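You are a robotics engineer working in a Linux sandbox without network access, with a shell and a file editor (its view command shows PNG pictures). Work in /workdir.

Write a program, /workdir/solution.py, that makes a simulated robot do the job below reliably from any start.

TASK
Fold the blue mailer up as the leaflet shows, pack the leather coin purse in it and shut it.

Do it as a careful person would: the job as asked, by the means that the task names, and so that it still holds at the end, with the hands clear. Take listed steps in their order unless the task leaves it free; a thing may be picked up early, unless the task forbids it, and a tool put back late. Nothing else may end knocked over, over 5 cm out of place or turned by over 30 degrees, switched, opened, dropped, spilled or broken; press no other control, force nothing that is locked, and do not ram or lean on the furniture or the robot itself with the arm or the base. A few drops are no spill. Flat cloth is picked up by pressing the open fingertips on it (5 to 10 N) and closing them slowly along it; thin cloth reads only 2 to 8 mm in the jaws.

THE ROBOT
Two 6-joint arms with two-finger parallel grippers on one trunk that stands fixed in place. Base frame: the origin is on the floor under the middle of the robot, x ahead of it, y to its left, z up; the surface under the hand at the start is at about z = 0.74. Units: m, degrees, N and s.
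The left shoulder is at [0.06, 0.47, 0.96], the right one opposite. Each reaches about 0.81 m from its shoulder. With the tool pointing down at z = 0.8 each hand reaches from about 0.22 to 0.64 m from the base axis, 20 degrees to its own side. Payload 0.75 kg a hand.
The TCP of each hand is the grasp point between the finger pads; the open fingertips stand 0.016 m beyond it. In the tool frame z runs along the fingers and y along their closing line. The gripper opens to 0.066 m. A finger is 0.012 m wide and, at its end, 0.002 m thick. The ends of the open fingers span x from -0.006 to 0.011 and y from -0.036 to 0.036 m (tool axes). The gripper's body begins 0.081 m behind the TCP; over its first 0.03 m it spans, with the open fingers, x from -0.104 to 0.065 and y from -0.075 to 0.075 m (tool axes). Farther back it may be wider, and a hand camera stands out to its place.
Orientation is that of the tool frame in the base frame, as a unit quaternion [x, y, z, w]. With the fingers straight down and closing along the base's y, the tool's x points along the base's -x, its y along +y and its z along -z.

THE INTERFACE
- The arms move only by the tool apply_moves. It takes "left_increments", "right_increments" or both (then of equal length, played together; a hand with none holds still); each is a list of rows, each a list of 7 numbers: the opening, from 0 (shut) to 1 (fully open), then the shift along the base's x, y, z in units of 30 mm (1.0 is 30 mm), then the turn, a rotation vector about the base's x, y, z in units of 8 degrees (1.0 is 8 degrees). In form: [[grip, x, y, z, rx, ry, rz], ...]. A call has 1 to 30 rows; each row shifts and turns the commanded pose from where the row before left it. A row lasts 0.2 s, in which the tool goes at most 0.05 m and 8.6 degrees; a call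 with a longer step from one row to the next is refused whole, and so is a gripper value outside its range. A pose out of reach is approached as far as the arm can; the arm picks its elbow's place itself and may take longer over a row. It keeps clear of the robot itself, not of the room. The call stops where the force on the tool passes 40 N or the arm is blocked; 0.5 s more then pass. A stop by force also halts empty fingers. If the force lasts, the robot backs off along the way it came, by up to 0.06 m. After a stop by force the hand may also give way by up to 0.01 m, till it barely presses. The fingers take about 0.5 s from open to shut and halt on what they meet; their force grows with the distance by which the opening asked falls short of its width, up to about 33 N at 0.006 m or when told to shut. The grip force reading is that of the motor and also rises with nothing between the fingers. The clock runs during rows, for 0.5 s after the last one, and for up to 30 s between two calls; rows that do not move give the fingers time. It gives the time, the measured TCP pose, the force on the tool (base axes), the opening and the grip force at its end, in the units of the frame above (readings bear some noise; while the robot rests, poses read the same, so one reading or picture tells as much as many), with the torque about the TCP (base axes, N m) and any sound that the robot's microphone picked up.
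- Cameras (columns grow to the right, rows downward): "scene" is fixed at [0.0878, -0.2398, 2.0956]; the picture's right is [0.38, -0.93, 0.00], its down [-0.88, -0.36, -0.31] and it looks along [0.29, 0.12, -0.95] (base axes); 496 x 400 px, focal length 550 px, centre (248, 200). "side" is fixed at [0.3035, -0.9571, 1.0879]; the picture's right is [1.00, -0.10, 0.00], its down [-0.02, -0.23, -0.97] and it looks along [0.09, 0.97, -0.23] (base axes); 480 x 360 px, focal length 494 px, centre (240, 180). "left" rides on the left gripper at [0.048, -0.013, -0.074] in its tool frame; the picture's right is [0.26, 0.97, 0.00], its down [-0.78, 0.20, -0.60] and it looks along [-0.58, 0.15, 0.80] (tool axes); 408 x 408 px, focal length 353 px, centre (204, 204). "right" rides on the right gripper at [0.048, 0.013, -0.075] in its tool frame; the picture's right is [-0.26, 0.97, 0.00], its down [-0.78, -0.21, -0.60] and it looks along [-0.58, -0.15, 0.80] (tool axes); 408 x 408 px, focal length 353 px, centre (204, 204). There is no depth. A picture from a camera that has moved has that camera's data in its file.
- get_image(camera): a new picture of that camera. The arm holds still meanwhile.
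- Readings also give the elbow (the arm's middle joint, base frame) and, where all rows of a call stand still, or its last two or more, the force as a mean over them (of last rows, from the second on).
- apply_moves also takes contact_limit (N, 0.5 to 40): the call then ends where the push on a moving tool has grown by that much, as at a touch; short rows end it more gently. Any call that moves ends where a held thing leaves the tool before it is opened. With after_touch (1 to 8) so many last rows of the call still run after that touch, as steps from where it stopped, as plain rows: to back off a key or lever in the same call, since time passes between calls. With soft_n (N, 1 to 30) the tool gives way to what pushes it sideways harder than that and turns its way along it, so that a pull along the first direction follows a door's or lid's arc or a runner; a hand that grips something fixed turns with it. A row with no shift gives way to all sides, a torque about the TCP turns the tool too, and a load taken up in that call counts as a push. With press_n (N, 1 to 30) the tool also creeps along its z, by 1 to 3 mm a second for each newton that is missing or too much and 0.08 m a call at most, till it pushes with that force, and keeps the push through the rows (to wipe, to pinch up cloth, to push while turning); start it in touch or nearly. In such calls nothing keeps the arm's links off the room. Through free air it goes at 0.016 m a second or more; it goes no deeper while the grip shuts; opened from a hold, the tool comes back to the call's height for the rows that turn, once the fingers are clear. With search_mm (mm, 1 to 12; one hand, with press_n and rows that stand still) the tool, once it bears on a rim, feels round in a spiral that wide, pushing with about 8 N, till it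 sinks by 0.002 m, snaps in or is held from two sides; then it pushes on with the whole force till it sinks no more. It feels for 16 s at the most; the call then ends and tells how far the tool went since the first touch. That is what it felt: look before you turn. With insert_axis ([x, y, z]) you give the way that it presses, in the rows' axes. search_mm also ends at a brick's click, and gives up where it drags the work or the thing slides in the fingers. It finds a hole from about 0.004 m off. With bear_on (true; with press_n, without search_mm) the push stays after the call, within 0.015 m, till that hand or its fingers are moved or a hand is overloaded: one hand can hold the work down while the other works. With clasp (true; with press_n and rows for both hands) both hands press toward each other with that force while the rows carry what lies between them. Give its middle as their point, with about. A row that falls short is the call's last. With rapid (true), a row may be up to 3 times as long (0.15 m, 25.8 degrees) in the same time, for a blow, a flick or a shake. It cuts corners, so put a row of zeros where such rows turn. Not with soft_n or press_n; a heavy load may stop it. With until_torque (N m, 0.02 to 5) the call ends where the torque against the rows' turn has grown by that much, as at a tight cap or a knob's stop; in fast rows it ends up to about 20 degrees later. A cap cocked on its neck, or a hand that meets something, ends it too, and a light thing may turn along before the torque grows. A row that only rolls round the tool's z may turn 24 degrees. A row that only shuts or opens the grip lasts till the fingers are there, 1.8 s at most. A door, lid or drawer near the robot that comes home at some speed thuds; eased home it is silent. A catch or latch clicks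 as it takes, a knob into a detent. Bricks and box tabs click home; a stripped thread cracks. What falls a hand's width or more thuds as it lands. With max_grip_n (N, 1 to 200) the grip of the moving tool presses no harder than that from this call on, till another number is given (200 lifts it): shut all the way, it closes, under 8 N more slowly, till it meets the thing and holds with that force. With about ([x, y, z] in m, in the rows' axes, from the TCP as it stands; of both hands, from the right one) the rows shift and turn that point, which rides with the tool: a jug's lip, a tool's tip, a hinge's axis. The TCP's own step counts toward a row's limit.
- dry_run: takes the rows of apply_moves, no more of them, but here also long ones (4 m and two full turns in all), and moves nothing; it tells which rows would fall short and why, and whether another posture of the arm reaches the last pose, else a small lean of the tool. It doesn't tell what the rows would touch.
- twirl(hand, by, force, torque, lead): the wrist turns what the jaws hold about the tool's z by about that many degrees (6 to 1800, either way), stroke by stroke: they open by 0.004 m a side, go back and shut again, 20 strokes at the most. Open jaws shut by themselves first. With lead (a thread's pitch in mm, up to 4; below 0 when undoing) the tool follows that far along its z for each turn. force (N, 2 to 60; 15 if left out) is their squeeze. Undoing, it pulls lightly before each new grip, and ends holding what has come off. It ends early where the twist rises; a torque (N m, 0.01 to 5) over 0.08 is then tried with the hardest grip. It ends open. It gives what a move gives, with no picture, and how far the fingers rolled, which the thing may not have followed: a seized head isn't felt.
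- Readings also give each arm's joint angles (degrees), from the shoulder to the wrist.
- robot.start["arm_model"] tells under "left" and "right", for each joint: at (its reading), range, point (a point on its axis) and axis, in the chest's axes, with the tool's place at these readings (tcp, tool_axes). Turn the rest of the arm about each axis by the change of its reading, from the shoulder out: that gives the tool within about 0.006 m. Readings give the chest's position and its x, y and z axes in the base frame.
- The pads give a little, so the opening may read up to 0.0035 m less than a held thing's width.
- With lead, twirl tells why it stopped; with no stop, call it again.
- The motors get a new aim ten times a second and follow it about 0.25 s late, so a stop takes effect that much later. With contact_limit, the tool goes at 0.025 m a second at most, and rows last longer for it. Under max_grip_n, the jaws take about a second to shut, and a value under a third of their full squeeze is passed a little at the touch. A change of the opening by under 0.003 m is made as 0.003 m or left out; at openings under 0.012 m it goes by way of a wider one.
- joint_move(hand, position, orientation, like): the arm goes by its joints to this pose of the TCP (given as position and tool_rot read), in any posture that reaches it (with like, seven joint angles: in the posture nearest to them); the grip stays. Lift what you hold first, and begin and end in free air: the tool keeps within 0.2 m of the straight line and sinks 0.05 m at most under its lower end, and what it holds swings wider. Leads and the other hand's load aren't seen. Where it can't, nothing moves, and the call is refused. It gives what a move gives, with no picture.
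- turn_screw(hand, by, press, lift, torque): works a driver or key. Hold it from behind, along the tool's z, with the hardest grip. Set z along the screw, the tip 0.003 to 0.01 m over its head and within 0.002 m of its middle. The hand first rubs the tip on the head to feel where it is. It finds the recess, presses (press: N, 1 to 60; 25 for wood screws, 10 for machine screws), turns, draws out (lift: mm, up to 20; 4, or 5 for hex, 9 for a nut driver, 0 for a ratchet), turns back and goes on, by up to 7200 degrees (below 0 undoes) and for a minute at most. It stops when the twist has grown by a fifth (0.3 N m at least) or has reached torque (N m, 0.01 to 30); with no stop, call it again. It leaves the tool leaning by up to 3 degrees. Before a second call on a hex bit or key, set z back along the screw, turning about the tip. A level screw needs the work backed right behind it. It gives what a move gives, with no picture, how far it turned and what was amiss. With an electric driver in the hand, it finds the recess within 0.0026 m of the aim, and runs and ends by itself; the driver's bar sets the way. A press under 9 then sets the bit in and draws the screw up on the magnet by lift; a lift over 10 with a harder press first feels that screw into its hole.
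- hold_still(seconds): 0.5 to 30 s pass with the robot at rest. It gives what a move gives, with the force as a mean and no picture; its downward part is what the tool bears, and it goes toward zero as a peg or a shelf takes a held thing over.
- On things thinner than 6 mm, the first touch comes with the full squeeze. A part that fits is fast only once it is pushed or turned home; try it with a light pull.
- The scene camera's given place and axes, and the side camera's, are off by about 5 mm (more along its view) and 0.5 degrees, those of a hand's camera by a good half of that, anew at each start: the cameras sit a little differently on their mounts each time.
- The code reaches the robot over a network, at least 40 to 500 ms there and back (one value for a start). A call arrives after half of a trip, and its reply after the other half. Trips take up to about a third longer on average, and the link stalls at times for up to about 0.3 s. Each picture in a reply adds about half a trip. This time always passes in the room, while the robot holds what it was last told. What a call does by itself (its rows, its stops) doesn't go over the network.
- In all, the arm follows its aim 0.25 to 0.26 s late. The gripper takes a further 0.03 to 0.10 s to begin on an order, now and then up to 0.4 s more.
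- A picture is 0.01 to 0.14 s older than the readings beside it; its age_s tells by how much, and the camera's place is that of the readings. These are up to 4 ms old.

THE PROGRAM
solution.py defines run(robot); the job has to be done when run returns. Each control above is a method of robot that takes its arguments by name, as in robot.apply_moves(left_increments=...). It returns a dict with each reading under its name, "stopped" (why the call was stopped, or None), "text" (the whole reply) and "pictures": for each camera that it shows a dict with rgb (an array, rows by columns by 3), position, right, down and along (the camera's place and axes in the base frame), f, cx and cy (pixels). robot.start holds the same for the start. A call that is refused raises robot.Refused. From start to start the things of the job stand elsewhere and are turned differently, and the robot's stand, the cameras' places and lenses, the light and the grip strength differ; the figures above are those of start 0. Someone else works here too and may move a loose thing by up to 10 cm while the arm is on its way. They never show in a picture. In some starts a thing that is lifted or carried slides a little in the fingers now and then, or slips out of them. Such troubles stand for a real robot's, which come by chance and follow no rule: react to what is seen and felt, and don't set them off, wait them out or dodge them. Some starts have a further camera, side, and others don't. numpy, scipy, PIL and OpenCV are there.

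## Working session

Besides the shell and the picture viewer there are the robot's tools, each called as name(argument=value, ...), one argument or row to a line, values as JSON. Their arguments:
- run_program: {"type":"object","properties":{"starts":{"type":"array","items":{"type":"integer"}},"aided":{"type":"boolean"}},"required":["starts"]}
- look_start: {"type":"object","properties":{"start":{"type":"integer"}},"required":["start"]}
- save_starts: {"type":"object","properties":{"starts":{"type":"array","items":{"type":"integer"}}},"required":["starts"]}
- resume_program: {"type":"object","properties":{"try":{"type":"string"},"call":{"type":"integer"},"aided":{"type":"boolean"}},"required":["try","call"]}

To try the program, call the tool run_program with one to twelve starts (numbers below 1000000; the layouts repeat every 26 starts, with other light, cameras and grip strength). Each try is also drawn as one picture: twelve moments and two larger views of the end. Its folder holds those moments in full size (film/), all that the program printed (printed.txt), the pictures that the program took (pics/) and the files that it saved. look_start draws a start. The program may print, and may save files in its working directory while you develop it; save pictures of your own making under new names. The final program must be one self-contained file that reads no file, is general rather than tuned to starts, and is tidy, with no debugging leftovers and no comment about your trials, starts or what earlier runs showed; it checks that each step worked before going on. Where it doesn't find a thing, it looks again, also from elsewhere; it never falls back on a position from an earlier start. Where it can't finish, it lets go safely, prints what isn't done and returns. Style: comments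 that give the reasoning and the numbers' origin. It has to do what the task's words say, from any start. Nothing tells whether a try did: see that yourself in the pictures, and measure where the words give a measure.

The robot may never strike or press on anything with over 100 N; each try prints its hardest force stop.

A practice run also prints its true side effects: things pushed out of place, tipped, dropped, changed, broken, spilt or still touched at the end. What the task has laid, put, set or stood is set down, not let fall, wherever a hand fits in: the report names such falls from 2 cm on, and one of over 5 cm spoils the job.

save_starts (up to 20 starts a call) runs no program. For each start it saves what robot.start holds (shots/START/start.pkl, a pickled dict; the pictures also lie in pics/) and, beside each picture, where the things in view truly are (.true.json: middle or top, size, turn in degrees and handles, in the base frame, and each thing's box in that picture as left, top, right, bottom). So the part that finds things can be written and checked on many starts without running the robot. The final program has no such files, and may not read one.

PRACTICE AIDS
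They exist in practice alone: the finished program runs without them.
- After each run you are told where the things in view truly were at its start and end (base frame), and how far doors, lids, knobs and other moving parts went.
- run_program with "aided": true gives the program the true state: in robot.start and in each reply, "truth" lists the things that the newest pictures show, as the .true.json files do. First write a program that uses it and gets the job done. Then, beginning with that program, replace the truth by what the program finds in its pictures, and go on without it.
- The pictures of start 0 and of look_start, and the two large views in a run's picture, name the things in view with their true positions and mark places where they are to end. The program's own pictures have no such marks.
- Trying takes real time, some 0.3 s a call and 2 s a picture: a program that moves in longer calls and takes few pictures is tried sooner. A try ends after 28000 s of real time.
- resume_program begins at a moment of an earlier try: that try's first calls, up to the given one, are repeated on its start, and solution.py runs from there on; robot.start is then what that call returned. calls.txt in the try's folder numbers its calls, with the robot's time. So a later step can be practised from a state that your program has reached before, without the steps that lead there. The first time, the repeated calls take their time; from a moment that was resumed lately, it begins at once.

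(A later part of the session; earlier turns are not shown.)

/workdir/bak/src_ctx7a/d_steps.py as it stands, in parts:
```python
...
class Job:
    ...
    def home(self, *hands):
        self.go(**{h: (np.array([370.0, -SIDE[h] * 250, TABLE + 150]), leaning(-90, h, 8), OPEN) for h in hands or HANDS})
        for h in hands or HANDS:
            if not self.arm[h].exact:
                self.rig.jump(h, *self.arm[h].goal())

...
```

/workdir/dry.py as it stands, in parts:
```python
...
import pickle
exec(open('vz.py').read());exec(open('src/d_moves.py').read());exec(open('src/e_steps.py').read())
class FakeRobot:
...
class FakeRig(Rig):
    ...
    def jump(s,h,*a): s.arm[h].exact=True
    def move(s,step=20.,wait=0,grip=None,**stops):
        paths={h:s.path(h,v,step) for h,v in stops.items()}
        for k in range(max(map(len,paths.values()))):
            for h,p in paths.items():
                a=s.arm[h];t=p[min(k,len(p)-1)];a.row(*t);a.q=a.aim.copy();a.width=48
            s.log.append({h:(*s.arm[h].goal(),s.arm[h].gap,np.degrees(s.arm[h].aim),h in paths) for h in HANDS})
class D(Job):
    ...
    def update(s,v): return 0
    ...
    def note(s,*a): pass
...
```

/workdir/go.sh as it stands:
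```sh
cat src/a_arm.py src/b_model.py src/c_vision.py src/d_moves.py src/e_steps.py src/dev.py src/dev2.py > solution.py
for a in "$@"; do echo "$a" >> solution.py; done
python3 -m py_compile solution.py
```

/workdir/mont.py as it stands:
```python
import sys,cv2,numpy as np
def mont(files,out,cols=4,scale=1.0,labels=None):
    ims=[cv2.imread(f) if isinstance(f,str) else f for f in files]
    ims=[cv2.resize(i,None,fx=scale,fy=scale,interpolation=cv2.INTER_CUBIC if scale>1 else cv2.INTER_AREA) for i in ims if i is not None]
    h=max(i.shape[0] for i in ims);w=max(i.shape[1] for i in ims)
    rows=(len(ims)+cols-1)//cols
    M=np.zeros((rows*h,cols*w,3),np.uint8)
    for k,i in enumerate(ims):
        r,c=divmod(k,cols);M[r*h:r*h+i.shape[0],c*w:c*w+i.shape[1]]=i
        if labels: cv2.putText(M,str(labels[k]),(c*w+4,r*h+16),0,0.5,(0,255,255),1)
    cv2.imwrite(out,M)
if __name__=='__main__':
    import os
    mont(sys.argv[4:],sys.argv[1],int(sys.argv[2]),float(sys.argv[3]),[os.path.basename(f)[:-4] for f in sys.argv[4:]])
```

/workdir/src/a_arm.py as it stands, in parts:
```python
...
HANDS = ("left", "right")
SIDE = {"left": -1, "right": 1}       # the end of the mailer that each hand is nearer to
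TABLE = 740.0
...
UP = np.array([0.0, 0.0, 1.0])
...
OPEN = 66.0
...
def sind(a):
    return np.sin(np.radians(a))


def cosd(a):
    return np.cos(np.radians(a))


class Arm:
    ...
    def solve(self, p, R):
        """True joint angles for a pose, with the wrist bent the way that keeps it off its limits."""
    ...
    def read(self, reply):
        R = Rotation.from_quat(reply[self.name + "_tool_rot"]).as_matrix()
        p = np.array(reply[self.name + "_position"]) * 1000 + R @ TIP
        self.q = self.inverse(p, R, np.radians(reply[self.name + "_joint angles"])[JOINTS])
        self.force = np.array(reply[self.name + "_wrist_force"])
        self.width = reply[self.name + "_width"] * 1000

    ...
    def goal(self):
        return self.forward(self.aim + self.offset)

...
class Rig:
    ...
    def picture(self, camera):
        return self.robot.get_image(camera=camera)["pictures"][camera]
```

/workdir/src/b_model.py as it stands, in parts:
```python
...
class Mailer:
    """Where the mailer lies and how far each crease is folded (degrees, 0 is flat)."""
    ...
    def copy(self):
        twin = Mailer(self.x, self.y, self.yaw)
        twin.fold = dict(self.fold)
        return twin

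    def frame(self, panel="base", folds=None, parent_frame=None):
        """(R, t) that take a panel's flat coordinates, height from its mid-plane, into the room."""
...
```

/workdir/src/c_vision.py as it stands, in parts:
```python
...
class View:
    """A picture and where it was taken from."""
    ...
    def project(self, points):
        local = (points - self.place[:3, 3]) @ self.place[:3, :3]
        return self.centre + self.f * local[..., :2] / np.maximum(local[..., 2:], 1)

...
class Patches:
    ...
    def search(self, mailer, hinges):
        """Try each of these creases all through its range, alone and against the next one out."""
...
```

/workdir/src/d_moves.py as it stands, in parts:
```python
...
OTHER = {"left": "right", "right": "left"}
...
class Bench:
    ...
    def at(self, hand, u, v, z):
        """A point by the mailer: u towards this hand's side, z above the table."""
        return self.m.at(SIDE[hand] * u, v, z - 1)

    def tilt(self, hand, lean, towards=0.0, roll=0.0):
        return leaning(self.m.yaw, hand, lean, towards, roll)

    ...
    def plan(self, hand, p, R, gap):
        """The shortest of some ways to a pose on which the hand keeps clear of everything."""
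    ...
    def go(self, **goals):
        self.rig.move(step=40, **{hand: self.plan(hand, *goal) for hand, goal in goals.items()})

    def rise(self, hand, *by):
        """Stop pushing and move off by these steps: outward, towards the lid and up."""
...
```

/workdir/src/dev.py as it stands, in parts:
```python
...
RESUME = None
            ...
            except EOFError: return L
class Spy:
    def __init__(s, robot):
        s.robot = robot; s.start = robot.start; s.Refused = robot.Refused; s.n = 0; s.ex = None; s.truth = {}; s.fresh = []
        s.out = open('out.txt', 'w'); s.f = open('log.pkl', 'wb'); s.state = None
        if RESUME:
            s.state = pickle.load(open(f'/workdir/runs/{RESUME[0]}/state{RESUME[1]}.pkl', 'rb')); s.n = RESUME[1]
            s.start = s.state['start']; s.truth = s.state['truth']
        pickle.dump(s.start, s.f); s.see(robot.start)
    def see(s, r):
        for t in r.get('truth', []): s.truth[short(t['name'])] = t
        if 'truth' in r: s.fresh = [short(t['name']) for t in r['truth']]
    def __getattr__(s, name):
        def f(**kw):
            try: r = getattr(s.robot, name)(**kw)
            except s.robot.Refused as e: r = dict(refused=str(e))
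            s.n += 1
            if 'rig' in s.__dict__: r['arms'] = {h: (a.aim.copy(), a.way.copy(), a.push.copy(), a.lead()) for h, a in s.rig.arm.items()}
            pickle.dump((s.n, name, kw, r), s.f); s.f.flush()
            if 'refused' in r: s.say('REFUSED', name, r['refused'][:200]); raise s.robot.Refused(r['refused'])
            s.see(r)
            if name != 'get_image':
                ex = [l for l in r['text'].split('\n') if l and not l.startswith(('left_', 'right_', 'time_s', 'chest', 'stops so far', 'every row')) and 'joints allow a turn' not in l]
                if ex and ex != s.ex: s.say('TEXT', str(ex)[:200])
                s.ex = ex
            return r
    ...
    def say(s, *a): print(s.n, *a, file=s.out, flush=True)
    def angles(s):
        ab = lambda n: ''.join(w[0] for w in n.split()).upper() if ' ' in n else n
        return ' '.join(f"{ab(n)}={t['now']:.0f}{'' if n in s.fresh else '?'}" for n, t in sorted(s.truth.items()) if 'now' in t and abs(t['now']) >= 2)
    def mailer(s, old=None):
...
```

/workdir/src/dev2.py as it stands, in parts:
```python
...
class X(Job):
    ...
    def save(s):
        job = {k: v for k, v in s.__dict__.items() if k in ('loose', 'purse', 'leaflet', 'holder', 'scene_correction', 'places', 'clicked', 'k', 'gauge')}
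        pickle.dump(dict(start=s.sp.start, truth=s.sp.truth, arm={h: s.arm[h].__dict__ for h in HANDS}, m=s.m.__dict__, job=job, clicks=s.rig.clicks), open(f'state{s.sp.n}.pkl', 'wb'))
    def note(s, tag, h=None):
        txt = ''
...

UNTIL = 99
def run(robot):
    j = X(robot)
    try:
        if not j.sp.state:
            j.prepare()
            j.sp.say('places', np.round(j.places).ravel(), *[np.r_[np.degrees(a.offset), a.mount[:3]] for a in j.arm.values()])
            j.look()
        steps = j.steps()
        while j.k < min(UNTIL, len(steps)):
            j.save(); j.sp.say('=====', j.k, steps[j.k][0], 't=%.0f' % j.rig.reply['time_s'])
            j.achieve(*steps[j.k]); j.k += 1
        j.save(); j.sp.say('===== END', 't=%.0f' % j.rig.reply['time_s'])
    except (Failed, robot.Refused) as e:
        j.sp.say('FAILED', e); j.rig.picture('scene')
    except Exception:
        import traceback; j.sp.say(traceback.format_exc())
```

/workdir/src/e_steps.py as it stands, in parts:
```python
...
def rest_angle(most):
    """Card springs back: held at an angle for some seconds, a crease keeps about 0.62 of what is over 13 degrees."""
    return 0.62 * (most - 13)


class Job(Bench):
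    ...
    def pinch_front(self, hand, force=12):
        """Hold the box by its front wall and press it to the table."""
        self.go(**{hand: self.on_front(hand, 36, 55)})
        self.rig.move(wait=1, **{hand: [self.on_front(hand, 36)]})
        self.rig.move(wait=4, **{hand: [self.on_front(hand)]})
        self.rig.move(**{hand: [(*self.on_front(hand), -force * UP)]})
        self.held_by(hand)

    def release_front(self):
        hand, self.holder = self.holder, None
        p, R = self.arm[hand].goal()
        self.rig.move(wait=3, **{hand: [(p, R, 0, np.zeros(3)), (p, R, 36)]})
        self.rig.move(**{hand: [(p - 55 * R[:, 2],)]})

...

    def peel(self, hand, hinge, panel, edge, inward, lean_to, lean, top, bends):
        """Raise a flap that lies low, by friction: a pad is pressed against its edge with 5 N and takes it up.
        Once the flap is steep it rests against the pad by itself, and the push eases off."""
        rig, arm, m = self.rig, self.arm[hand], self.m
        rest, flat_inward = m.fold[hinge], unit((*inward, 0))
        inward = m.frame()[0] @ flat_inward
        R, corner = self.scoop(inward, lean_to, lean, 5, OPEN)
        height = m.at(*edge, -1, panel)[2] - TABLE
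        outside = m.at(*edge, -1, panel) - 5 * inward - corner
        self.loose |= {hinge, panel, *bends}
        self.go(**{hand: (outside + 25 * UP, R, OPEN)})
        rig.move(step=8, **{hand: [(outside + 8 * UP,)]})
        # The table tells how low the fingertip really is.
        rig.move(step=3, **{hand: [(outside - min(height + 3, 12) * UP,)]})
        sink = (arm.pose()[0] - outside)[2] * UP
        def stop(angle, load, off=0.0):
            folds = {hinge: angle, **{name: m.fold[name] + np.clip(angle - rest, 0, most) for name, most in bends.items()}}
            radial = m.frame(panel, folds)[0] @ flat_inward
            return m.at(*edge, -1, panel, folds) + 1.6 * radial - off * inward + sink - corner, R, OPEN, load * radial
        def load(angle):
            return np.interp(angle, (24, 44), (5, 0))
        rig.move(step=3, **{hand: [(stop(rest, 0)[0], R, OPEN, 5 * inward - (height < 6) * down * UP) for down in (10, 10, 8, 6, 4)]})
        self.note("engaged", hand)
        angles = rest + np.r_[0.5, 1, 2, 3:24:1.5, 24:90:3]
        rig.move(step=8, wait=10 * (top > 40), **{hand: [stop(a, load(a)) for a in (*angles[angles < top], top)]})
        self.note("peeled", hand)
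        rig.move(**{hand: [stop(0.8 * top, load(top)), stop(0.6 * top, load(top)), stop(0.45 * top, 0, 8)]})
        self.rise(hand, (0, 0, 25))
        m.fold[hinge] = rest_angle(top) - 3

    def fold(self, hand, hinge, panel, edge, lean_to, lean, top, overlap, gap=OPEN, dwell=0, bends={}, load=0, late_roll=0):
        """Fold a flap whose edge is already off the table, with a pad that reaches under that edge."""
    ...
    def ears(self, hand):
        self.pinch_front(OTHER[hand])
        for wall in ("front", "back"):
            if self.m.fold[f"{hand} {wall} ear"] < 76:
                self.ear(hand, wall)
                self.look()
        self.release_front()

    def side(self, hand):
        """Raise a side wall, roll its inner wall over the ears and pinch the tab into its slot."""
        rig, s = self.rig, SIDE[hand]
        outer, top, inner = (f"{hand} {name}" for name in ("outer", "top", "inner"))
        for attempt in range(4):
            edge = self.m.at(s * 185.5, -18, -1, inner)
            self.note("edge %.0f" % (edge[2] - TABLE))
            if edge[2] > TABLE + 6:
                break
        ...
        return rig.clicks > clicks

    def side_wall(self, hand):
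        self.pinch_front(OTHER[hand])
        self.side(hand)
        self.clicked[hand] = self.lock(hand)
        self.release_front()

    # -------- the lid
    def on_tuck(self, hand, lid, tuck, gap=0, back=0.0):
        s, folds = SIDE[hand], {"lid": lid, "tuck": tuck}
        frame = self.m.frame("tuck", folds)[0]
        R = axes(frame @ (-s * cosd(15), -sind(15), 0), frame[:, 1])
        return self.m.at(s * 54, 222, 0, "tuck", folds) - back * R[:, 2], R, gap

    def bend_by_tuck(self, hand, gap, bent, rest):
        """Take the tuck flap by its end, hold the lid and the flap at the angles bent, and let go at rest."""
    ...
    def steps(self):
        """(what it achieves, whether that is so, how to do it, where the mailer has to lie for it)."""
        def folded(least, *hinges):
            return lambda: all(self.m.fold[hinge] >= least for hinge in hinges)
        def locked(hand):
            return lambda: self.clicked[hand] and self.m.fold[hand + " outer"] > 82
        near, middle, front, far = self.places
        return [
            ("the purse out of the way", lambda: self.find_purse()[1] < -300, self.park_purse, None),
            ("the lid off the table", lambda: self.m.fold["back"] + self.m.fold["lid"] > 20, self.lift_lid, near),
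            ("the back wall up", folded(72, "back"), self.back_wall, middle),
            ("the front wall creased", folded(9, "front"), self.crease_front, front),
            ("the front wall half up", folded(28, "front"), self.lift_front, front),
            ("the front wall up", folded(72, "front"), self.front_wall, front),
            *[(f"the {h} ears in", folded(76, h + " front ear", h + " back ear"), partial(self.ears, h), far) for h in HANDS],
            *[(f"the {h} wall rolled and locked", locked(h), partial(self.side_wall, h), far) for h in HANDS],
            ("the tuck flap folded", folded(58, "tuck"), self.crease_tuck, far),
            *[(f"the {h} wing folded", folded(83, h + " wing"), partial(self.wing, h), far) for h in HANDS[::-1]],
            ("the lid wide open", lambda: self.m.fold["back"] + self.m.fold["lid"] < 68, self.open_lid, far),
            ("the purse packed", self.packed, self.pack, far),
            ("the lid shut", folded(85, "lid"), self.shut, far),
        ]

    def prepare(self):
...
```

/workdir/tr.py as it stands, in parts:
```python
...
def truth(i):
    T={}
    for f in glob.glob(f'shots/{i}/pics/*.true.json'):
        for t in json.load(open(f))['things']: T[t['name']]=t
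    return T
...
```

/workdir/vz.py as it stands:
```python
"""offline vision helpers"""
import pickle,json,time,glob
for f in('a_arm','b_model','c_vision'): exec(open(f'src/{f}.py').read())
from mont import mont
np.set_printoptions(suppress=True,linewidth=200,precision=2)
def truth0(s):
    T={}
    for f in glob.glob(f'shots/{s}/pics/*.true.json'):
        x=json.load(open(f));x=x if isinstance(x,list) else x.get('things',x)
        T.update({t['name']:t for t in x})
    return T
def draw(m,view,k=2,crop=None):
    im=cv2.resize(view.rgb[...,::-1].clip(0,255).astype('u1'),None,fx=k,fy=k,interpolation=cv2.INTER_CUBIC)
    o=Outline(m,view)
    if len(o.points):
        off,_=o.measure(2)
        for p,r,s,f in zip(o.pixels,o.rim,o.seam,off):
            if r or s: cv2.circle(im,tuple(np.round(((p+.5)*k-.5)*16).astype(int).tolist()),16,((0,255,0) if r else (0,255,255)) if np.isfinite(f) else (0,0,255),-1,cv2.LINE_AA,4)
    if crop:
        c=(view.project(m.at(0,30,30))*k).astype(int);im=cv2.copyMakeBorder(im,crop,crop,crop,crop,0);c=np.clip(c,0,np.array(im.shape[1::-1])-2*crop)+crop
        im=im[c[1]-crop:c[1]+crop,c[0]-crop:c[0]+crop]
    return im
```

```bash
cd /workdir && f() { sed -n '/===== 8/,$p' runs/060_start$1/out.txt | sed -E 's/ (back|front|RBE|RFE|LBE|LFE)=[-0-9]+\??//g; s/ \| [0-9]+ -?[0-9]+ -[0-9.]+ $//' | cut -c1-150 | grep -v "behind\|light\| off \| open \| hold " | head -$2; }; for r in 8 21 12; do echo == $r; f $r 22; done
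```

```text
== 8
264 ===== 8 the left wall rolled and locked t=575
270 look [-0.1  0.9  0.1] RFE+3 | 0.2s
270 edge 1 
274 engaged l at [-153.8  -22.6    1.9] err [-2.8  0.4 -0.1] F [-16.  -8.  14.] w66.1
275 peeled l at [-119.6  -26.    60.2] err [ 0.8 -3.  -3.7] F [-9. -6.  3.] w65.7
280 look [-0.   1.   0.2]  | 0.5s
280 edge 2 
284 engaged l at [-151.7  -23.1    1.9] err [-0.7 -0.1 -0.2] F [-18.  -9.  13.] w66.1
285 peeled l at [-122.2  -24.2   59.9] err [-2.4 -1.2 -3.8] F [-13.  -8.   2.] w66.1 LI=14 LO=17 LT=33
290 look [0.  1.  0.2]  | LO=3 LT=14? 0.5s
290 edge 19 
292 under l at [-155.9  -18.5   12.5] err [-0.4 -0.5 -0.7] F [-8. -7.  5.] w49.8 LO=3 LT=13
293 up l at [-52.6 -17.1  68.2] err [-4.1  0.9 -2.3] F [-15.  -9.   2.] w50.5 LI=7 LO=91 LT=33
295 over l at [-68.  -15.8  49.6] err [-0.7  2.2 -0.4] F [-10.  -7.   5.] w45.6 LI=11 LO=91 LT=62
296 down l at [-66.7 -15.5  44. ] err [0.1 2.5 1.5] F [-9. -7.  4.] w42.9 LI=18 LO=90 LT=70
297 down l at [-70.3 -15.   29.7] err [-0.   3.   2.2] F [-11.  -7.   6.] w32.7 LI=50 LO=91 LT=77
298 down l at [-73.8 -15.8  24.2] err [-0.   2.2  0.7] F [-13.  -8.   5.] w24.3 LI=74 LO=90 LT=75
299 low l at [-75.6 -13.7  15.4] err [1.4 0.3 0.4] F [-13.  -9.   5.] w20.5 LI=84 LO=89 LT=76
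300 pinched l at [-81.1 -12.8  14.8] err [ 1.9  1.2 -0.2] F [14.  8. -7.] w7.2 LI=110 LO=90 LT=70
302 slid l at [-81.3 -12.5   6.4] err [1.7 1.6 2.4] F [ 3.  1. 20.] w7.6 LI=107 LO=90 LT=73
304 over l at [-82.5 -10.8  68.3] err [-0.   3.2  2.3] F [-3. -1. -7.] w2.7 LI=62 LO=52 LT=41
305 pressed l at [-82.7 -11.6  50.1] err [-0.2  2.4  1.1] F [ 7.  7. 24.] w2.7 LI=74 LO=48 LT=47
== 21
252 ===== 8 the left wall rolled and locked t=596
258 look [ 0.6  0.4 -0. ]  | 0.3s
258 edge 1 
262 engaged l at [-154.3  -23.4    2.1] err [-3.3 -0.4 -0.1] F [-16.  -7.  15.] w65.9
263 peeled l at [-118.1  -26.    59.9] err [ 2.6 -3.  -4.6] F [-10. -10.   1.] w65.9 LT=9
268 look [ 0.4  0.6 -0. ] LT-7 LI+5 | LT=10? 0.8s
268 edge 9 
270 under l at [-162.7  -16.9    8.9] err [-3.5  1.1 -0.6] F [-12. -13.  10.] w50.3 LI=-3 LT=3
271 up l at [-47.6 -18.   70. ] err [ 0.9  0.  -0.5] F [-10. -10.   2.] w49.9 LI=14 LT=10
273 over l at [-67.  -18.   49.6] err [ 0.2 -0.  -0.4] F [-8. -8.  5.] w45.6 LI=14 LT=10
274 down l at [-66.8 -17.8  42.2] err [-0.   0.2 -0.3] F [-11. -10.   2.] w41.7 LI=14 LT=10
275 down l at [-69.7 -17.9  27.1] err [ 0.5  0.1 -0.4] F [-11.  -9.   2.] w32.8 LI=14 LT=10
276 down l at [-73.4 -18.   22.6] err [ 0.3 -0.  -0.9] F [-13. -11.   2.] w25.7 LI=14 LT=10
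277 low l at [-76.8 -14.6  14.3] err [ 0.2 -0.6 -0.7] F [-13. -12.   2.] w20.7 LI=14 LT=10
278 pinched l at [-83.6 -13.6  13.5] err [-0.6  0.4 -1.5] F [15. 15. -2.] w1.2 LI=14 LT=10
280 slid l at [-84.9 -14.6   1.7] err [-1.9 -0.6 -2.3] F [ 2.  1. 19.] w2.3 LI=14 LT=10
282 over l at [-83.6 -12.4  66.3] err [-1.1  1.6  0.3] F [ 0. -0. -7.] w3.9 LI=14 LT=10
283 pressed l at [-87.3 -19.8  29.7] err [ -4.8  -5.8 -19.3] F [6. 3. 7.] w2.3 LI=14 LT=10
285 TEXT ['stopped in row 2 (left hand): the held thing left the tool; the commanded pose is now the measured one']
287 TEXT ['stopped in row 3 (left hand): the held thing left the tool; the commanded pose is now the measured one']
294 look [0.5 0.3 0. ] RFE+13 | LI=14 LT=10 2.7s
294 RESCUE
== 12
283 ===== 8 the left wall rolled and locked t=610
289 look [-0.2  0.6 -0. ]  | 0.3s
289 edge 1 
293 engaged l at [-155.6  -22.7    1.2] err [-4.6  0.3 -0. ] F [-15.  -5.  18.] w65.9
294 peeled l at [-118.   -26.6   59.6] err [ 2.5 -3.6 -3.7] F [-10.  -8.   2.] w65.5
299 look [ 0.   0.9 -0.1] LT-4 LI+5 | 0.9s
299 edge 2 
303 engaged l at [-153.1  -22.7    1.6] err [-2.1  0.3  0.3] F [-14.  -7.  12.] w65.9
304 peeled l at [-121.1  -24.3   57.4] err [-1.3 -1.3 -5.6] F [-12.  -8.   2.] w65.9 LI=21 LO=14 LT=34
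309 look [-0.   1.1 -0. ] LT-9 LI+9 | LI=8 LT=15? 1.0s
309 RESCUE
309 edge 23 
311 under l at [-160.   -17.5   14.9] err [-6.5  0.5 -2.8] F [-14.  -9.   6.] w51.1 LI=4 LT=6
312 up l at [-47.1 -17.6  68.9] err [ 1.5  0.4 -1.7] F [-9. -8.  2.] w49.5 LI=11 LT=12
314 over l at [-67.3 -17.7  47.6] err [-0.1  0.3 -2.4] F [-7. -7.  4.] w45.6 LI=11 LT=12
315 down l at [-65.3 -17.5  40.1] err [ 1.5  0.5 -2.4] F [-8. -9.  2.] w42.5 LI=11 LT=12
316 down l at [-68.8 -17.7  26. ] err [ 1.5  0.3 -1.5] F [-12. -10.   2.] w32.8 LI=11 LT=12
317 down l at [-74.  -17.2  22.6] err [-0.3  0.8 -0.9] F [-11. -10.   2.] w25.7 LI=11 LT=12
318 low l at [-76.5 -14.4  14. ] err [ 0.5 -0.4 -1. ] F [-7. -6.  3.] w20.7 LI=11 LT=12
319 pinched l at [-82.2 -13.2  13.7] err [ 0.8  0.8 -1.3] F [12. 11. -8.] w1.6 LI=11 LT=12
321 slid l at [-82.7 -13.4   1.2] err [ 0.3  0.6 -2.8] F [ 8.  6. 20.] w2.0 LI=11 LT=12
323 over l at [-81.1 -10.4  67.9] err [1.4 3.6 1.9] F [ 3.  3. -6.] w2.3 LI=11 LT=12
```

```bash
cd /workdir && grep -l "heard" runs/0[45]*/out.txt | tr '\n' ' '; r=$(grep -l "heard" runs/0[45]*/out.txt | tail -1); echo $r; sed -E 's/ (back|front|RBE|RFE|LBE|LFE)=[-0-9]+\??//g; s/ \| [0-9]+ -?[0-9]+ -[0-9.]+ $//' $r | cut -c1-150 | head -48
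```

```text
runs/048_start20/out.txt runs/049_start20/out.txt runs/051_start20/out.txt runs/051_start20/out.txt
228 pinched l at [-30.7 -51.7  25.8] err [ 0.3 -0.5 -3.2] F [ 0. -3. 12.] w1.5 LI=87 LO=89 LT=92 | 393 -5 -91.2 1
228 edge 1  LI=87 LO=89 LT=92 | 393 -5 -91.2 1
232 engaged r at [153.9 -22.3   2.3] err [2.9 0.7 0.3] F [15. -4. 17.] w65.9 LI=87 LO=89 LT=92 | 394 -5 -91.2 1
233 peeled r at [122.1 -25.   60.9] err [ 2.3 -2.  -3.6] F [12. -7.  3.] w65.9 LI=87 LO=89 LT=92 RI=14 RO=17 RT=31 | 394 -4 -91.3 1
235 edge 16  LI=87 LO=89 LT=92 RO=3 RT=12
237 under r at [155.8 -17.5  10.8] err [-0.3  0.5  0.4] F [ 6. -7.  4.] w50.0 LI=87 LO=89 LT=92 RO=3 RT=12
238 up r at [ 51.1 -17.2  68.6] err [ 2.6  0.8 -1.9] F [12. -5.  4.] w50.3 LI=87 LO=89 LT=92 RI=8 RO=91 RT=34
239 behind r at [171.9 -18.7  55.8] err [-0.  -0.7 -1.1] F [-2.  1.  6.] w45.9 LI=87 LO=89 LT=92 RO=48 RT=16
240 over r at [ 68.4 -17.   50.6] err [1.1 1.  0.6] F [ 9. -6.  6.] w45.9 LI=87 LO=89 LT=92 RI=11 RO=90 RT=61
241 down r at [ 66.  -17.1  44.2] err [-0.7  0.9  1.7] F [ 9. -7.  4.] w42.2 LI=87 LO=89 LT=92 RI=11 RO=90 RT=77
242 down r at [ 69.6 -16.4  30.2] err [-0.6  1.6  2.7] F [ 8. -3.  6.] w33.3 LI=87 LO=89 LT=92 RI=20 RO=90 RT=101
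243 down r at [ 72.3 -14.6  27.1] err [-1.4  3.4  3.6] F [12. -8.  5.] w24.1 LI=87 LO=89 LT=92 RI=39 RO=90 RT=101
244 low r at [ 73.9 -13.   16.7] err [-3.1  1.   1.7] F [11. -8.  4.] w21.1 LI=87 LO=89 LT=92 RI=56 RO=90 RT=101
245 pinched r at [ 80.5 -12.8  17.3] err [-2.5  1.2  2.3] F [-15.   9.  -5.] w7.0 LI=87 LO=89 LT=92 RI=108 RO=90 RT=73
246 light r at [ 80.5 -12.9  17.4] err [-2.5  1.1  2.4] F [-13.   8.  -7.] w7.0 LI=87 LO=89 LT=92 RI=108 RO=90 RT=73
247 TEXT ['heard: click']
247 slid r at [ 80.7 -12.4  14.3] err [-2.3  1.6 10.3] F [ 5. -4. 28.] w7.0 LI=87 LO=89 LT=92 RI=94 RO=90 RT=87
248 open r at [ 82.  -10.9  14.2] err [-1.   3.1  8.2] F [-4.  2. -1.] w22.2 LI=87 LO=89 LT=92 RI=92 RO=89 RT=87
249 over r at [ 84.2 -11.8  66.6] err [1.7 2.2 0.6] F [-1.  2. -7.] w2.2 LI=87 LO=89 LT=92 RI=92 RO=89 RT=87
250 pressed r at [ 82.7 -12.2  49. ] err [ 0.2  1.8 -0. ] F [-8.  6. 24.] w2.2 LI=87 LO=89 LT=92 RI=84 RO=90 RT=95
251 off r at [ 86.1 -11.8  76.7] err [3.6 2.2 1.7] F [-0. -0. -7.] w2.2 LI=87 LO=89 LT=92 RI=84 RO=89 RT=95
251 True
256 ===== side right LI=87 LO=89 LT=92 RI=84 RO=89 RT=95 box 395.5 -2.4 -90.8
```

```bash
cd /workdir && cat > tab.py <<'E'
import pickle,sys,numpy as np
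def load(name):
    L=[]
    with open(f'runs/{name}/log.pkl','rb') as f:
        while True:
            try: L.append(pickle.load(f))
            except EOFError: return L
def show(name,side,a,b):
    for n,nm,kw,r in load(name)[1:]:
        if a<=n<=b and 'truth' in r and nm!='get_image':
            T={t['name']:t for t in r['truth']}
            try: o,t,i=(T[f'blue mailer {side} {k}']['now'] for k in ('outer wall','wall top','inner wall'))
            except KeyError: continue
            A=np.radians(np.cumsum([o,t,i]));Ls=np.array([47.6,5.6,48.3])
            print(n,'%.1f %.1f %.1f'%(o,t,i),'tab u %.2f z %.2f'%(87+Ls@np.cos(A),Ls@np.sin(A)),'w%.1f'%(r[side+'_width']*1000),'CLICK' if 'click' in r['text'] else '')
if __name__=='__main__': show(sys.argv[1],sys.argv[2],int(sys.argv[3]),int(sys.argv[4]))
E
grep -n "heard" runs/048_start20/out.txt runs/049_start20/out.txt; python3 tab.py 051_start20 right 241 251; echo; python3 tab.py 060_start3 left 316 323; echo;  python3 tab.py 060_start8 left 297 304; for r in 048 049; do echo $r; n=$(grep "heard" runs/${r}_start20/out.txt | head -1 | cut -d' ' -f1); python3 tab.py ${r}_start20 left $((n-12)) $((n+2)); done
```

```text
runs/048_start20/out.txt:3:210 TEXT ['heard: click']
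runs/049_start20/out.txt:4:198 TEXT ['heard: click']
241 90.5 77.1 10.6 tab u 32.84 z 50.32 w42.2 
242 90.5 100.9 20.4 tab u 40.05 z 21.04 w33.3 
243 90.5 101.3 39.2 tab u 50.71 z 8.92 w24.1 
244 90.4 100.7 55.7 tab u 62.15 z 2.13 w21.1 
245 89.8 72.7 107.5 tab u 81.83 z 0.98 w7.0 
246 89.8 72.7 107.5 tab u 81.83 z 0.98 w7.0 
247 89.5 86.7 93.9 tab u 81.91 z -0.33 w7.0 CLICK
248 89.4 86.7 92.4 tab u 80.65 z -0.31 w22.2 
249 89.4 86.7 92.4 tab u 80.65 z -0.31 w2.2 
250 90.5 94.7 84.4 tab u 80.67 z -1.21 w2.2 
251 89.4 94.8 84.3 tab u 80.65 z -1.10 w2.2 

316 90.7 69.2 55.7 tab u 41.89 z 21.40 w32.8 
317 90.5 66.8 81.1 tab u 56.11 z 8.62 w23.9 
318 89.1 70.1 90.0 tab u 65.36 z 4.43 w20.2 
319 89.9 69.2 110.9 tab u 81.85 z 1.30 w6.9 
320 89.9 69.1 111.0 tab u 81.86 z 1.31 w6.9 
321 90.0 71.3 108.9 tab u 81.86 z 1.10 w6.9 
322 89.0 64.6 103.7 tab u 72.20 z 2.96 w22.1 
323 51.3 38.9 62.4 tab u 73.86 z 64.98 w3.9 

297 90.6 76.6 50.4 tab u 42.77 z 19.37 w32.7 
298 90.1 74.6 74.1 tab u 56.49 z 7.76 w24.3 
299 88.8 76.2 84.2 tab u 65.44 z 3.89 w20.5 
300 89.9 70.2 109.9 tab u 81.82 z 1.21 w7.2 
301 89.9 70.2 110.0 tab u 81.90 z 1.21 w7.2 
302 89.8 73.1 107.2 tab u 81.90 z 0.95 w7.6 
303 89.5 69.2 106.5 tab u 78.16 z 1.50 w22.4 
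304 51.5 40.9 61.7 tab u 72.95 z 63.94 w2.7 
048
206 89.5 76.3 102.6 tab u 80.64 z 0.69 w65.9 
208 89.5 76.3 102.6 tab u 80.64 z 0.69 w0.0 
209 89.7 82.1 97.0 tab u 80.69 z 0.11 w0.0 
210 90.6 83.5 95.6 tab u 80.68 z -0.13 w0.0 CLICK
211 90.5 84.5 94.5 tab u 80.58 z -0.21 w0.0 
212 90.5 86.3 92.8 tab u 80.66 z -0.39 w0.0 
049
195 89.9 92.9 68.5 tab u 66.00 z 1.58 w20.0 
196 89.9 71.3 108.9 tab u 81.87 z 1.10 w7.0 
197 89.9 71.3 108.9 tab u 81.87 z 1.10 w7.0 
198 90.0 85.9 94.8 tab u 82.00 z -0.30 w7.4 CLICK
199 89.4 85.3 93.8 tab u 80.66 z -0.17 w22.2 
200 89.4 85.3 93.8 tab u 80.66 z -0.17 w2.2 
```

```bash
cd /workdir
cat > t10.py <<'E'
exec(open('vz.py').read())
import pickle
L=[]
with open('runs/060_start3/looks.pkl','rb') as f:
    while True:
        try: L.append(pickle.load(f))
        except EOFError: break
log={}
with open('runs/060_start3/log.pkl','rb') as f:
    pickle.load(f)
    while True:
        try: n,nm,kw,r=pickle.load(f);log[n]=r
        except EOFError: break
k=L[2];m=Mailer(0,0,0);m.__dict__.update(k['truth']);out=[]
for cam,n,place in k['views'][1:]:
    v=View(log[n]['pictures'][cam],np.eye(4));v.place=place;s=SIDE[cam]
    U,V=np.meshgrid(np.arange(60,200,.25),np.arange(60,-60,-.25));R,t=m.frame()
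    P=np.stack([s*U,V,U*0+1],-1)@R.T+t
    im=cv2.remap(np.asarray(log[n]['pictures'][cam]['rgb']),v.project(P).astype(np.float32),None,cv2.INTER_CUBIC)[...,::-1].copy()
    for vv in range(-50,51,10): cv2.putText(im,str(vv),(530,int((60-vv)*4)+4),0,.35,(0,255,255))
    out.append(im)
cv2.imwrite('v/tab.png',np.hstack(out))
E
python3 t10.py
```

```text
(no output)
```

View /workdir/v/tab.png

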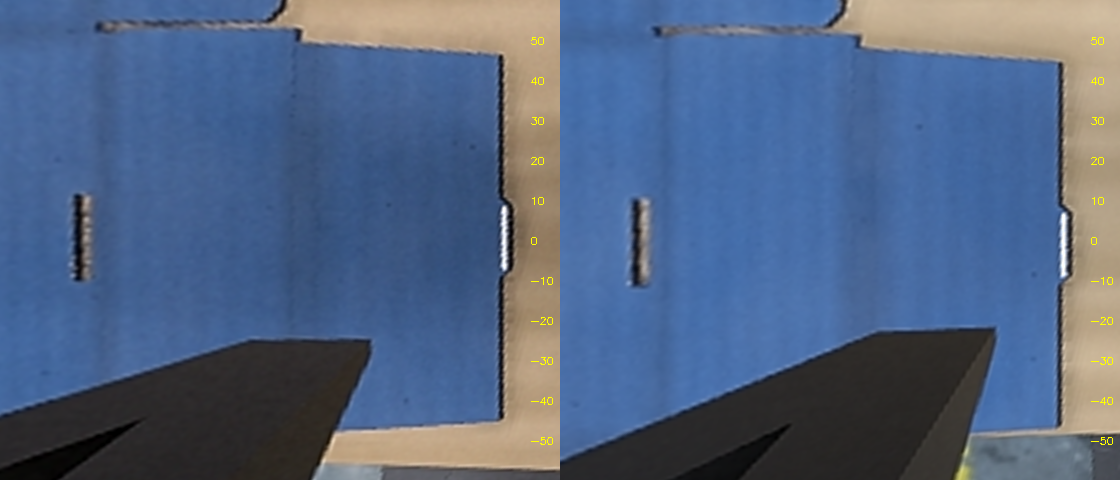

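```bash
cd /workdir && python3 - <<'E'
s=open('src/e_steps.py').read()
s=s.replace("def peel(self, hand, hinge, panel, edge, inward, lean_to, lean, top, bends):","def peel(self, hand, hinge, panel, edge, inward, lean_to, lean, top, bends, release=True):")
s=s.replace('''        rig.move(step=3, **{hand: [(stop(rest, 0)[0], R, OPEN, 5 * inward - (height < 6) * down * UP) for down in (10, 10, 8, 6, 4)]})
''','''        # The pad clings to the table, and slides up to the edge only as the push down fades.
        rig.move(**{hand: [(stop(rest, 0)[0], R, OPEN, 6 * inward - (height < 6) * down * UP) for down in (8, 8, 6, 4, 2, 0, 0, -1, -1)]})
''')
s=s.replace('''        rig.move(**{hand: [stop(0.8 * top, load(top)), stop(0.6 * top, load(top)), stop(0.45 * top, 0, 8)]})
        self.rise(hand, (0, 0, 25))
        m.fold[hinge] = rest_angle(top) - 3
''','''        if release:
            rig.move(**{hand: [stop(0.8 * top, load(top)), stop(0.6 * top, load(top)), stop(0.45 * top, 0, 8)]})
            self.rise(hand, (0, 0, 25))
            m.fold[hinge] = rest_angle(top) - 3
''')
a=s.index('    def side(self, hand):'); b=s.index('    # -------- the lid')
s=s[:a]+'''    def finger(self, hand, which, u, z, lean, gap):
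        """The pose that has the outer (1) or inner (-1) fingertip at (u, z), with the jaws across the side wall."""
        half = which * gap / 2
        return self.at(hand, u - half * cosd(lean), -18, z + half * sind(lean)), self.tilt(hand, lean, 0, -84), gap, np.zeros(3)

    def raise_side(self, hand):
        """Peel a side flap off the table and push it upright against the ears."""
        rig, s, tip = self.rig, SIDE[hand], partial(self.finger, hand, 1, lean=20, gap=50)
        outer, top, inner = (f"{hand} {name}" for name in ("outer", "top", "inner"))
        self.pinch_front(OTHER[hand])
        self.loose |= {outer, top, inner}
        if self.m.at(s * 185.5, -18, -1, inner)[2] < TABLE + 25:
            for angle, release in ((22, True), (16, False)):
                self.peel(hand, outer, inner, (s * 185.5, -18), (-s, 0), (0, 1), 0, angle, {top: 22, inner: 22}, release)
        else:
            self.go(**{hand: tip(200, 40)})
            rig.move(step=8, **{hand: [tip(195, 8), tip(174, 14), tip(162, 31)]})
        rig.move(step=8, wait=10, **{hand: [tip(145, 46), tip(122, 58), tip(95, 63), tip(72, 62)]})
        self.note("up", hand)
        rig.move(**{hand: [tip(120, 70), tip(160, 115)]})
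        self.m.fold.update({outer: rest_angle(90), top: rest_angle(35)})
        self.release_front()

    def roll_side(self, hand):
        """Roll the inner wall over the ears. The outer finger backs the wall up; the inner one first creases
        the wall's top as far as it goes, so that this crease won't hold the tab up later, then strokes down."""
        rig, tip = self.rig, partial(self.finger, hand, -1)
        def straddle(u, z, outer_z):
            return tip(u, z, np.degrees(np.arctan2(z - outer_z, 86.5 - u)), np.hypot(z - outer_z, 86.5 - u))
        self.loose |= {f"{hand} {name}" for name in ("outer", "top", "inner")}
        self.go(**{hand: tip(152, 100, 25, OPEN)})
        rig.move(step=10, **{hand: [tip(152, 64, 30, OPEN), tip(100, 66, 30, OPEN), tip(58, 63, 35, 57), straddle(48, 61, 39)]})
        self.note("over", hand)
        rig.move(step=4, **{hand: [straddle(60, 54, 38), straddle(70, 48, 38)]})
        self.note("near", hand)
        rig.move(step=3, wait=15, **{hand: [straddle(74.5, 42, 35)]})
        self.note("creased", hand)
        for part in ((72, 33, 28), (71, 24, 22), (72, 17, 17)):
            rig.move(step=4, **{hand: [straddle(*part)]})
            self.note("down", hand)

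    def lock(self, hand):
        """Pinch the rolled wall low down, let the light grip slide down to draw the tab into the slot's mouth,
        and press on the wall's top till the tab clicks home."""
        rig, clicks = self.rig, self.rig.clicks
        R = self.tilt(hand, 0, 0, -84)
        def stop(u, z, gap, down=0):
            return self.at(hand, u, -18, z), R, gap, -down * UP
        rig.move(wait=5, grip=10, **{hand: [stop(83.5, 16, 0)]})
        self.note("pinched", hand)
        rig.move(step=3, wait=2, grip=6, **{hand: [stop(83.5, 7, 0, 12)]})
        self.note("slid", hand)
        rig.move(wait=2, grip=200, **{hand: [stop(83, 10, 0), stop(83, 10, 22)]})
        self.note("open", hand)
        rig.move(wait=1, **{hand: [stop(83, 66, 22), stop(82.5, 66, 3)]})
        self.note("over", hand)
        rig.move(step=3, wait=3, **{hand: [stop(82.5, 50, 3), stop(82.5, 49, 3, 18)]})
        self.note("pressed", hand)
        rig.move(**{hand: [stop(82.5, 75, 3)]})
        self.m.fold.update({f"{hand} {name}": 90 for name in ("outer", "top", "inner")})
        return rig.clicks > clicks

    def side_wall(self, hand):
        self.pinch_front(OTHER[hand])
        self.roll_side(hand)
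        self.clicked[hand] = self.lock(hand)
        self.release_front()

'''+s[b:]
s=s.replace('''            *[(f"the {h} wall rolled and locked", locked(h), partial(self.side_wall, h), far) for h in HANDS],
''','''            *[(f"the {h} wall up", folded(35, h + " outer"), partial(self.raise_side, h), far) for h in HANDS],
            *[(f"the {h} wall rolled and locked", locked(h), partial(self.side_wall, h), far) for h in HANDS],
''')
open('src/e_steps.py','w').write(s)

s=open('src/dev.py').read()
s=s.replace('''        if RESUME:
            s.state = pickle.load(open(f'/workdir/runs/{RESUME[0]}/state{RESUME[1]}.pkl', 'rb')); s.n = RESUME[1]
            s.start = s.state['start']; s.truth = s.state['truth']
''','''        if robot.start['time_s'] > 1:      # resumed: find the saved state of that moment
            import glob
            for name in sorted(glob.glob('/workdir/runs/*/state*.key'))[::-1]:
                if open(name).read() == key(robot.start): break
            else: name = f'/workdir/runs/{RESUME[0]}/state{RESUME[1]}.key'
            s.state = pickle.load(open(name[:-3] + 'pkl', 'rb')); s.n = int(re.search(r'state(\\d+)', name)[1]); s.say('resumed', name)
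            s.start = s.state['start']; s.truth = s.state['truth']
''')
s=s.replace('class Spy:','def key(r): return str((r["left_joint angles"], r["right_joint angles"]))\nclass Spy:')
s=s.replace("            s.see(r)\n","            s.see(r); s.last = r\n")
s=s.replace("s.state = None\n","s.state = None; s.last = robot.start\n")
s=s.replace("for n, t in sorted(s.truth.items()) if 'now' in t and abs(t['now']) >= 2)","for n, t in sorted(s.truth.items()) if 'now' in t and s.changed(n, t['now']))\n    def changed(s, n, a):\n        shown = s.__dict__.setdefault('shown', {})\n        if abs(shown.get(n, 0) - a) >= 1.5: shown[n] = a; return True")
open('src/dev.py','w').write(s)
s=open('src/dev2.py').read()
s=s.replace("open(f'state{s.sp.n}.pkl', 'wb'))","open(f'state{s.sp.n}.pkl', 'wb'))\n        open(f'state{s.sp.n}.key', 'w').write(key(s.sp.last))")
s=s.replace("UNTIL = 99","UNTIL = 99; FROM = None")
s=s.replace("        steps = j.steps()\n","        steps = j.steps()\n        if FROM is not None and j.sp.state: j.k = FROM\n")
open('src/dev2.py','w').write(s)
E
python3 - <<'E'
# keys for the states of run 060
import pickle,glob,re
for d in glob.glob('/workdir/runs/060_start*'):
    log={}
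    with open(d+'/log.pkl','rb') as f:
        pickle.load(f)
        while True:
            try: n,nm,kw,r=pickle.load(f);log[n]=r
            except EOFError: break
    for s in glob.glob(d+'/state*.pkl'):
        r=log[int(re.search(r'state(\d+)',s)[1])]
        open(s[:-3]+'key','w').write(str((r["left_joint angles"], r["right_joint angles"])))
E
sed -i 's/for h in HANDS: j.m.fold\[h+. outer.\]=6;j.side_wall(h);out+=j.report(.side.+h\[0\]);j.look()/for h in HANDS: j.raise_side(h);out+=j.report("raise"+h[0]);j.look()\n        for h in HANDS: j.side_wall(h);out+=j.report("side"+h[0]);j.look()/' t5.py; sed -i 's/def move(s,step=20.,wait=0,grip=None,\*\*stops):/def move(s,step=20.,wait=0,grip=None,**stops):/' dry.py; timeout 500 python3 t5.py 3 8 | cut -c1-500; sh go.sh "RESUME=('060_start3',265)" "UNTIL=12"
```

```text
(drawn)(drawn)Traceback (most recent call last):
  File "<stdin>", line 12, in <module>
KeyError: 'left_joint angles'
Traceback (most recent call last):
  File "/workdir/t5.py", line 19, in <module>
    for h in HANDS: j.side_wall(h);out+=j.report("side"+h[0]);j.look()
                    ~~~~~~~~~~~^^^
  File "<string>", line 412, in side_wall
  File "<string>", line 378, in roll_side
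  File "<string>", line 77, in go
TypeError: Bench.plan() takes 5 positional arguments but 6 were given
```

```bash
cd /workdir && python3 - <<'E'
s=open('src/dev.py').read()
s=s.replace('''def key(r): return str((r["left_joint angles"], r["right_joint angles"]))''','''def key(r): return str(r["left_joint angles"] + r["right_joint angles"] if "left_joint angles" in r else [np.round(p["position"], 4).tolist() for p in r["pictures"].values()])''')
s=s.replace("if robot.start['time_s'] > 1: ","if robot.start.get('time_s', 9) > 1: ")
open('src/dev.py','w').write(s)
s=open('src/d_moves.py').read()
s=s.replace("self.plan(hand, *goal) for","self.plan(hand, *goal[:3]) for")
open('src/d_moves.py','w').write(s)
s=open('src/dev2.py').read()
s=s.replace("j.rig.reply['time_s']","j.rig.reply.get('time_s', 0)")
open('src/dev2.py','w').write(s)
import pickle,glob,re,numpy as np
def key(r): return str(r["left_joint angles"] + r["right_joint angles"] if "left_joint angles" in r else [np.round(p["position"], 4).tolist() for p in r["pictures"].values()])
for d in glob.glob('/workdir/runs/060_start*'):
    log={}
    with open(d+'/log.pkl','rb') as f:
        pickle.load(f)
        while True:
            try: n,nm,kw,r=pickle.load(f);log[n]=r
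            except EOFError: break
    for s in glob.glob(d+'/state*.pkl'):
        r=log[int(re.search(r'state(\d+)',s)[1])]
        open(s[:-3]+'key','w').write(key(r))
print(list(r.keys()))
E
timeout 500 python3 t5.py 3 8 | cut -c1-500; sh go.sh "RESUME=('060_start3',265)" "UNTIL=12"
```

```text
['stopped', 'text', 'taken', 'truth', 'pictures', 'arms']
(drawn)(drawn)3 [367.  77. 367.  77. 417.   0. 417.   0.] [lift: hh12] [back: lw589] [sidel: lq46 185] [sider: rq46 185] [pack: rw589]
8 [257.  40. 285.  40. 410.   0. 355.   0.] [lift: hh14 rplate3] [back: lleaf-9] [crease: lleaf10] [fw: lplate2] [earsl: lleaf11 lplate-2] [earsr: rplate-2] [sidel: lq46 191] [sider: rq46 191] [shut: rq46 171]
```

```bash
cd /workdir && cat > t11.py <<'E'
exec(open('dry.py').read())
j=D(3);j.prepare();print(np.degrees(j.arm['left'].limits).round())
for x in (355,420):
  j.m=Mailer(x,0,-90)
  for roll in (-84,-76):
    for a in ((152,100,25,66),(152,64,30,66),(152,64,22,66),(100,66,30,66),(100,66,25,66),(58,63,35,57),(48,61,30,44),(74,42,30,14)):
        u,z,lean,gap=a;p=j.at('left',u+gap/2*cosd(lean),-18,z-gap/2*sind(lean))
        print(x,roll,a,np.degrees(j.arm['left'].solve(p,j.tilt('left',lean,0,roll))).round()[3:],end=' | ')
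    print()
E
python3 t11.py
```

```text
[[-175.  175.]
 [-104.   70.]
 [   2.  178.]
 [-175.  175.]
 [-105.  126.]
 [-175.  175.]]
355 -84 (152, 100, 25, 66) [  37.   34. -167.] | 355 -84 (152, 64, 30, 66) [ 58.  29. 169.] | 355 -84 (152, 64, 22, 66) [  36.   30. -167.] | 355 -84 (100, 66, 30, 66) [  54.   28. -179.] | 355 -84 (100, 66, 25, 66) [  39.   30. -164.] | 355 -84 (58, 63, 35, 57) [ 64.  27. 175.] | 355 -84 (48, 61, 30, 44) [  46.   28. -165.] | 355 -84 (74, 42, 30, 14) [  50.   27. -171.] | 
355 -76 (152, 100, 25, 66) [  37.   34. -159.] | 355 -76 (152, 64, 30, 66) [ 58.  29. 178.] | 355 -76 (152, 64, 22, 66) [  36.   30. -159.] | 355 -76 (100, 66, 30, 66) [  53.   28. -171.] | 355 -76 (100, 66, 25, 66) [  39.   30. -156.] | 355 -76 (58, 63, 35, 57) [  64.   27. -177.] | 355 -76 (48, 61, 30, 44) [  46.   28. -157.] | 355 -76 (74, 42, 30, 14) [  50.   27. -163.] | 
420 -84 (152, 100, 25, 66) [  34.   41. -168.] | 420 -84 (152, 64, 30, 66) [ 49.  36. 175.] | 420 -84 (152, 64, 22, 66) [  32.   37. -167.] | 420 -84 (100, 66, 30, 66) [  46.   35. -175.] | 420 -84 (100, 66, 25, 66) [  35.   37. -164.] | 420 -84 (58, 63, 35, 57) [  54.   34. -179.] | 420 -84 (48, 61, 30, 44) [  40.   36. -163.] | 420 -84 (74, 42, 30, 14) [  43.   34. -168.] | 
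420 -76 (152, 100, 25, 66) [  34.   41. -160.] | 420 -76 (152, 64, 30, 66) [  49.   36. -177.] | 420 -76 (152, 64, 22, 66) [  32.   37. -159.] | 420 -76 (100, 66, 30, 66) [  46.   35. -167.] | 420 -76 (100, 66, 25, 66) [  34.   37. -156.] | 420 -76 (58, 63, 35, 57) [  54.   34. -171.] | 420 -76 (48, 61, 30, 44) [  40.   36. -155.] | 420 -76 (74, 42, 30, 14) [  43.   34. -159.] | 
```

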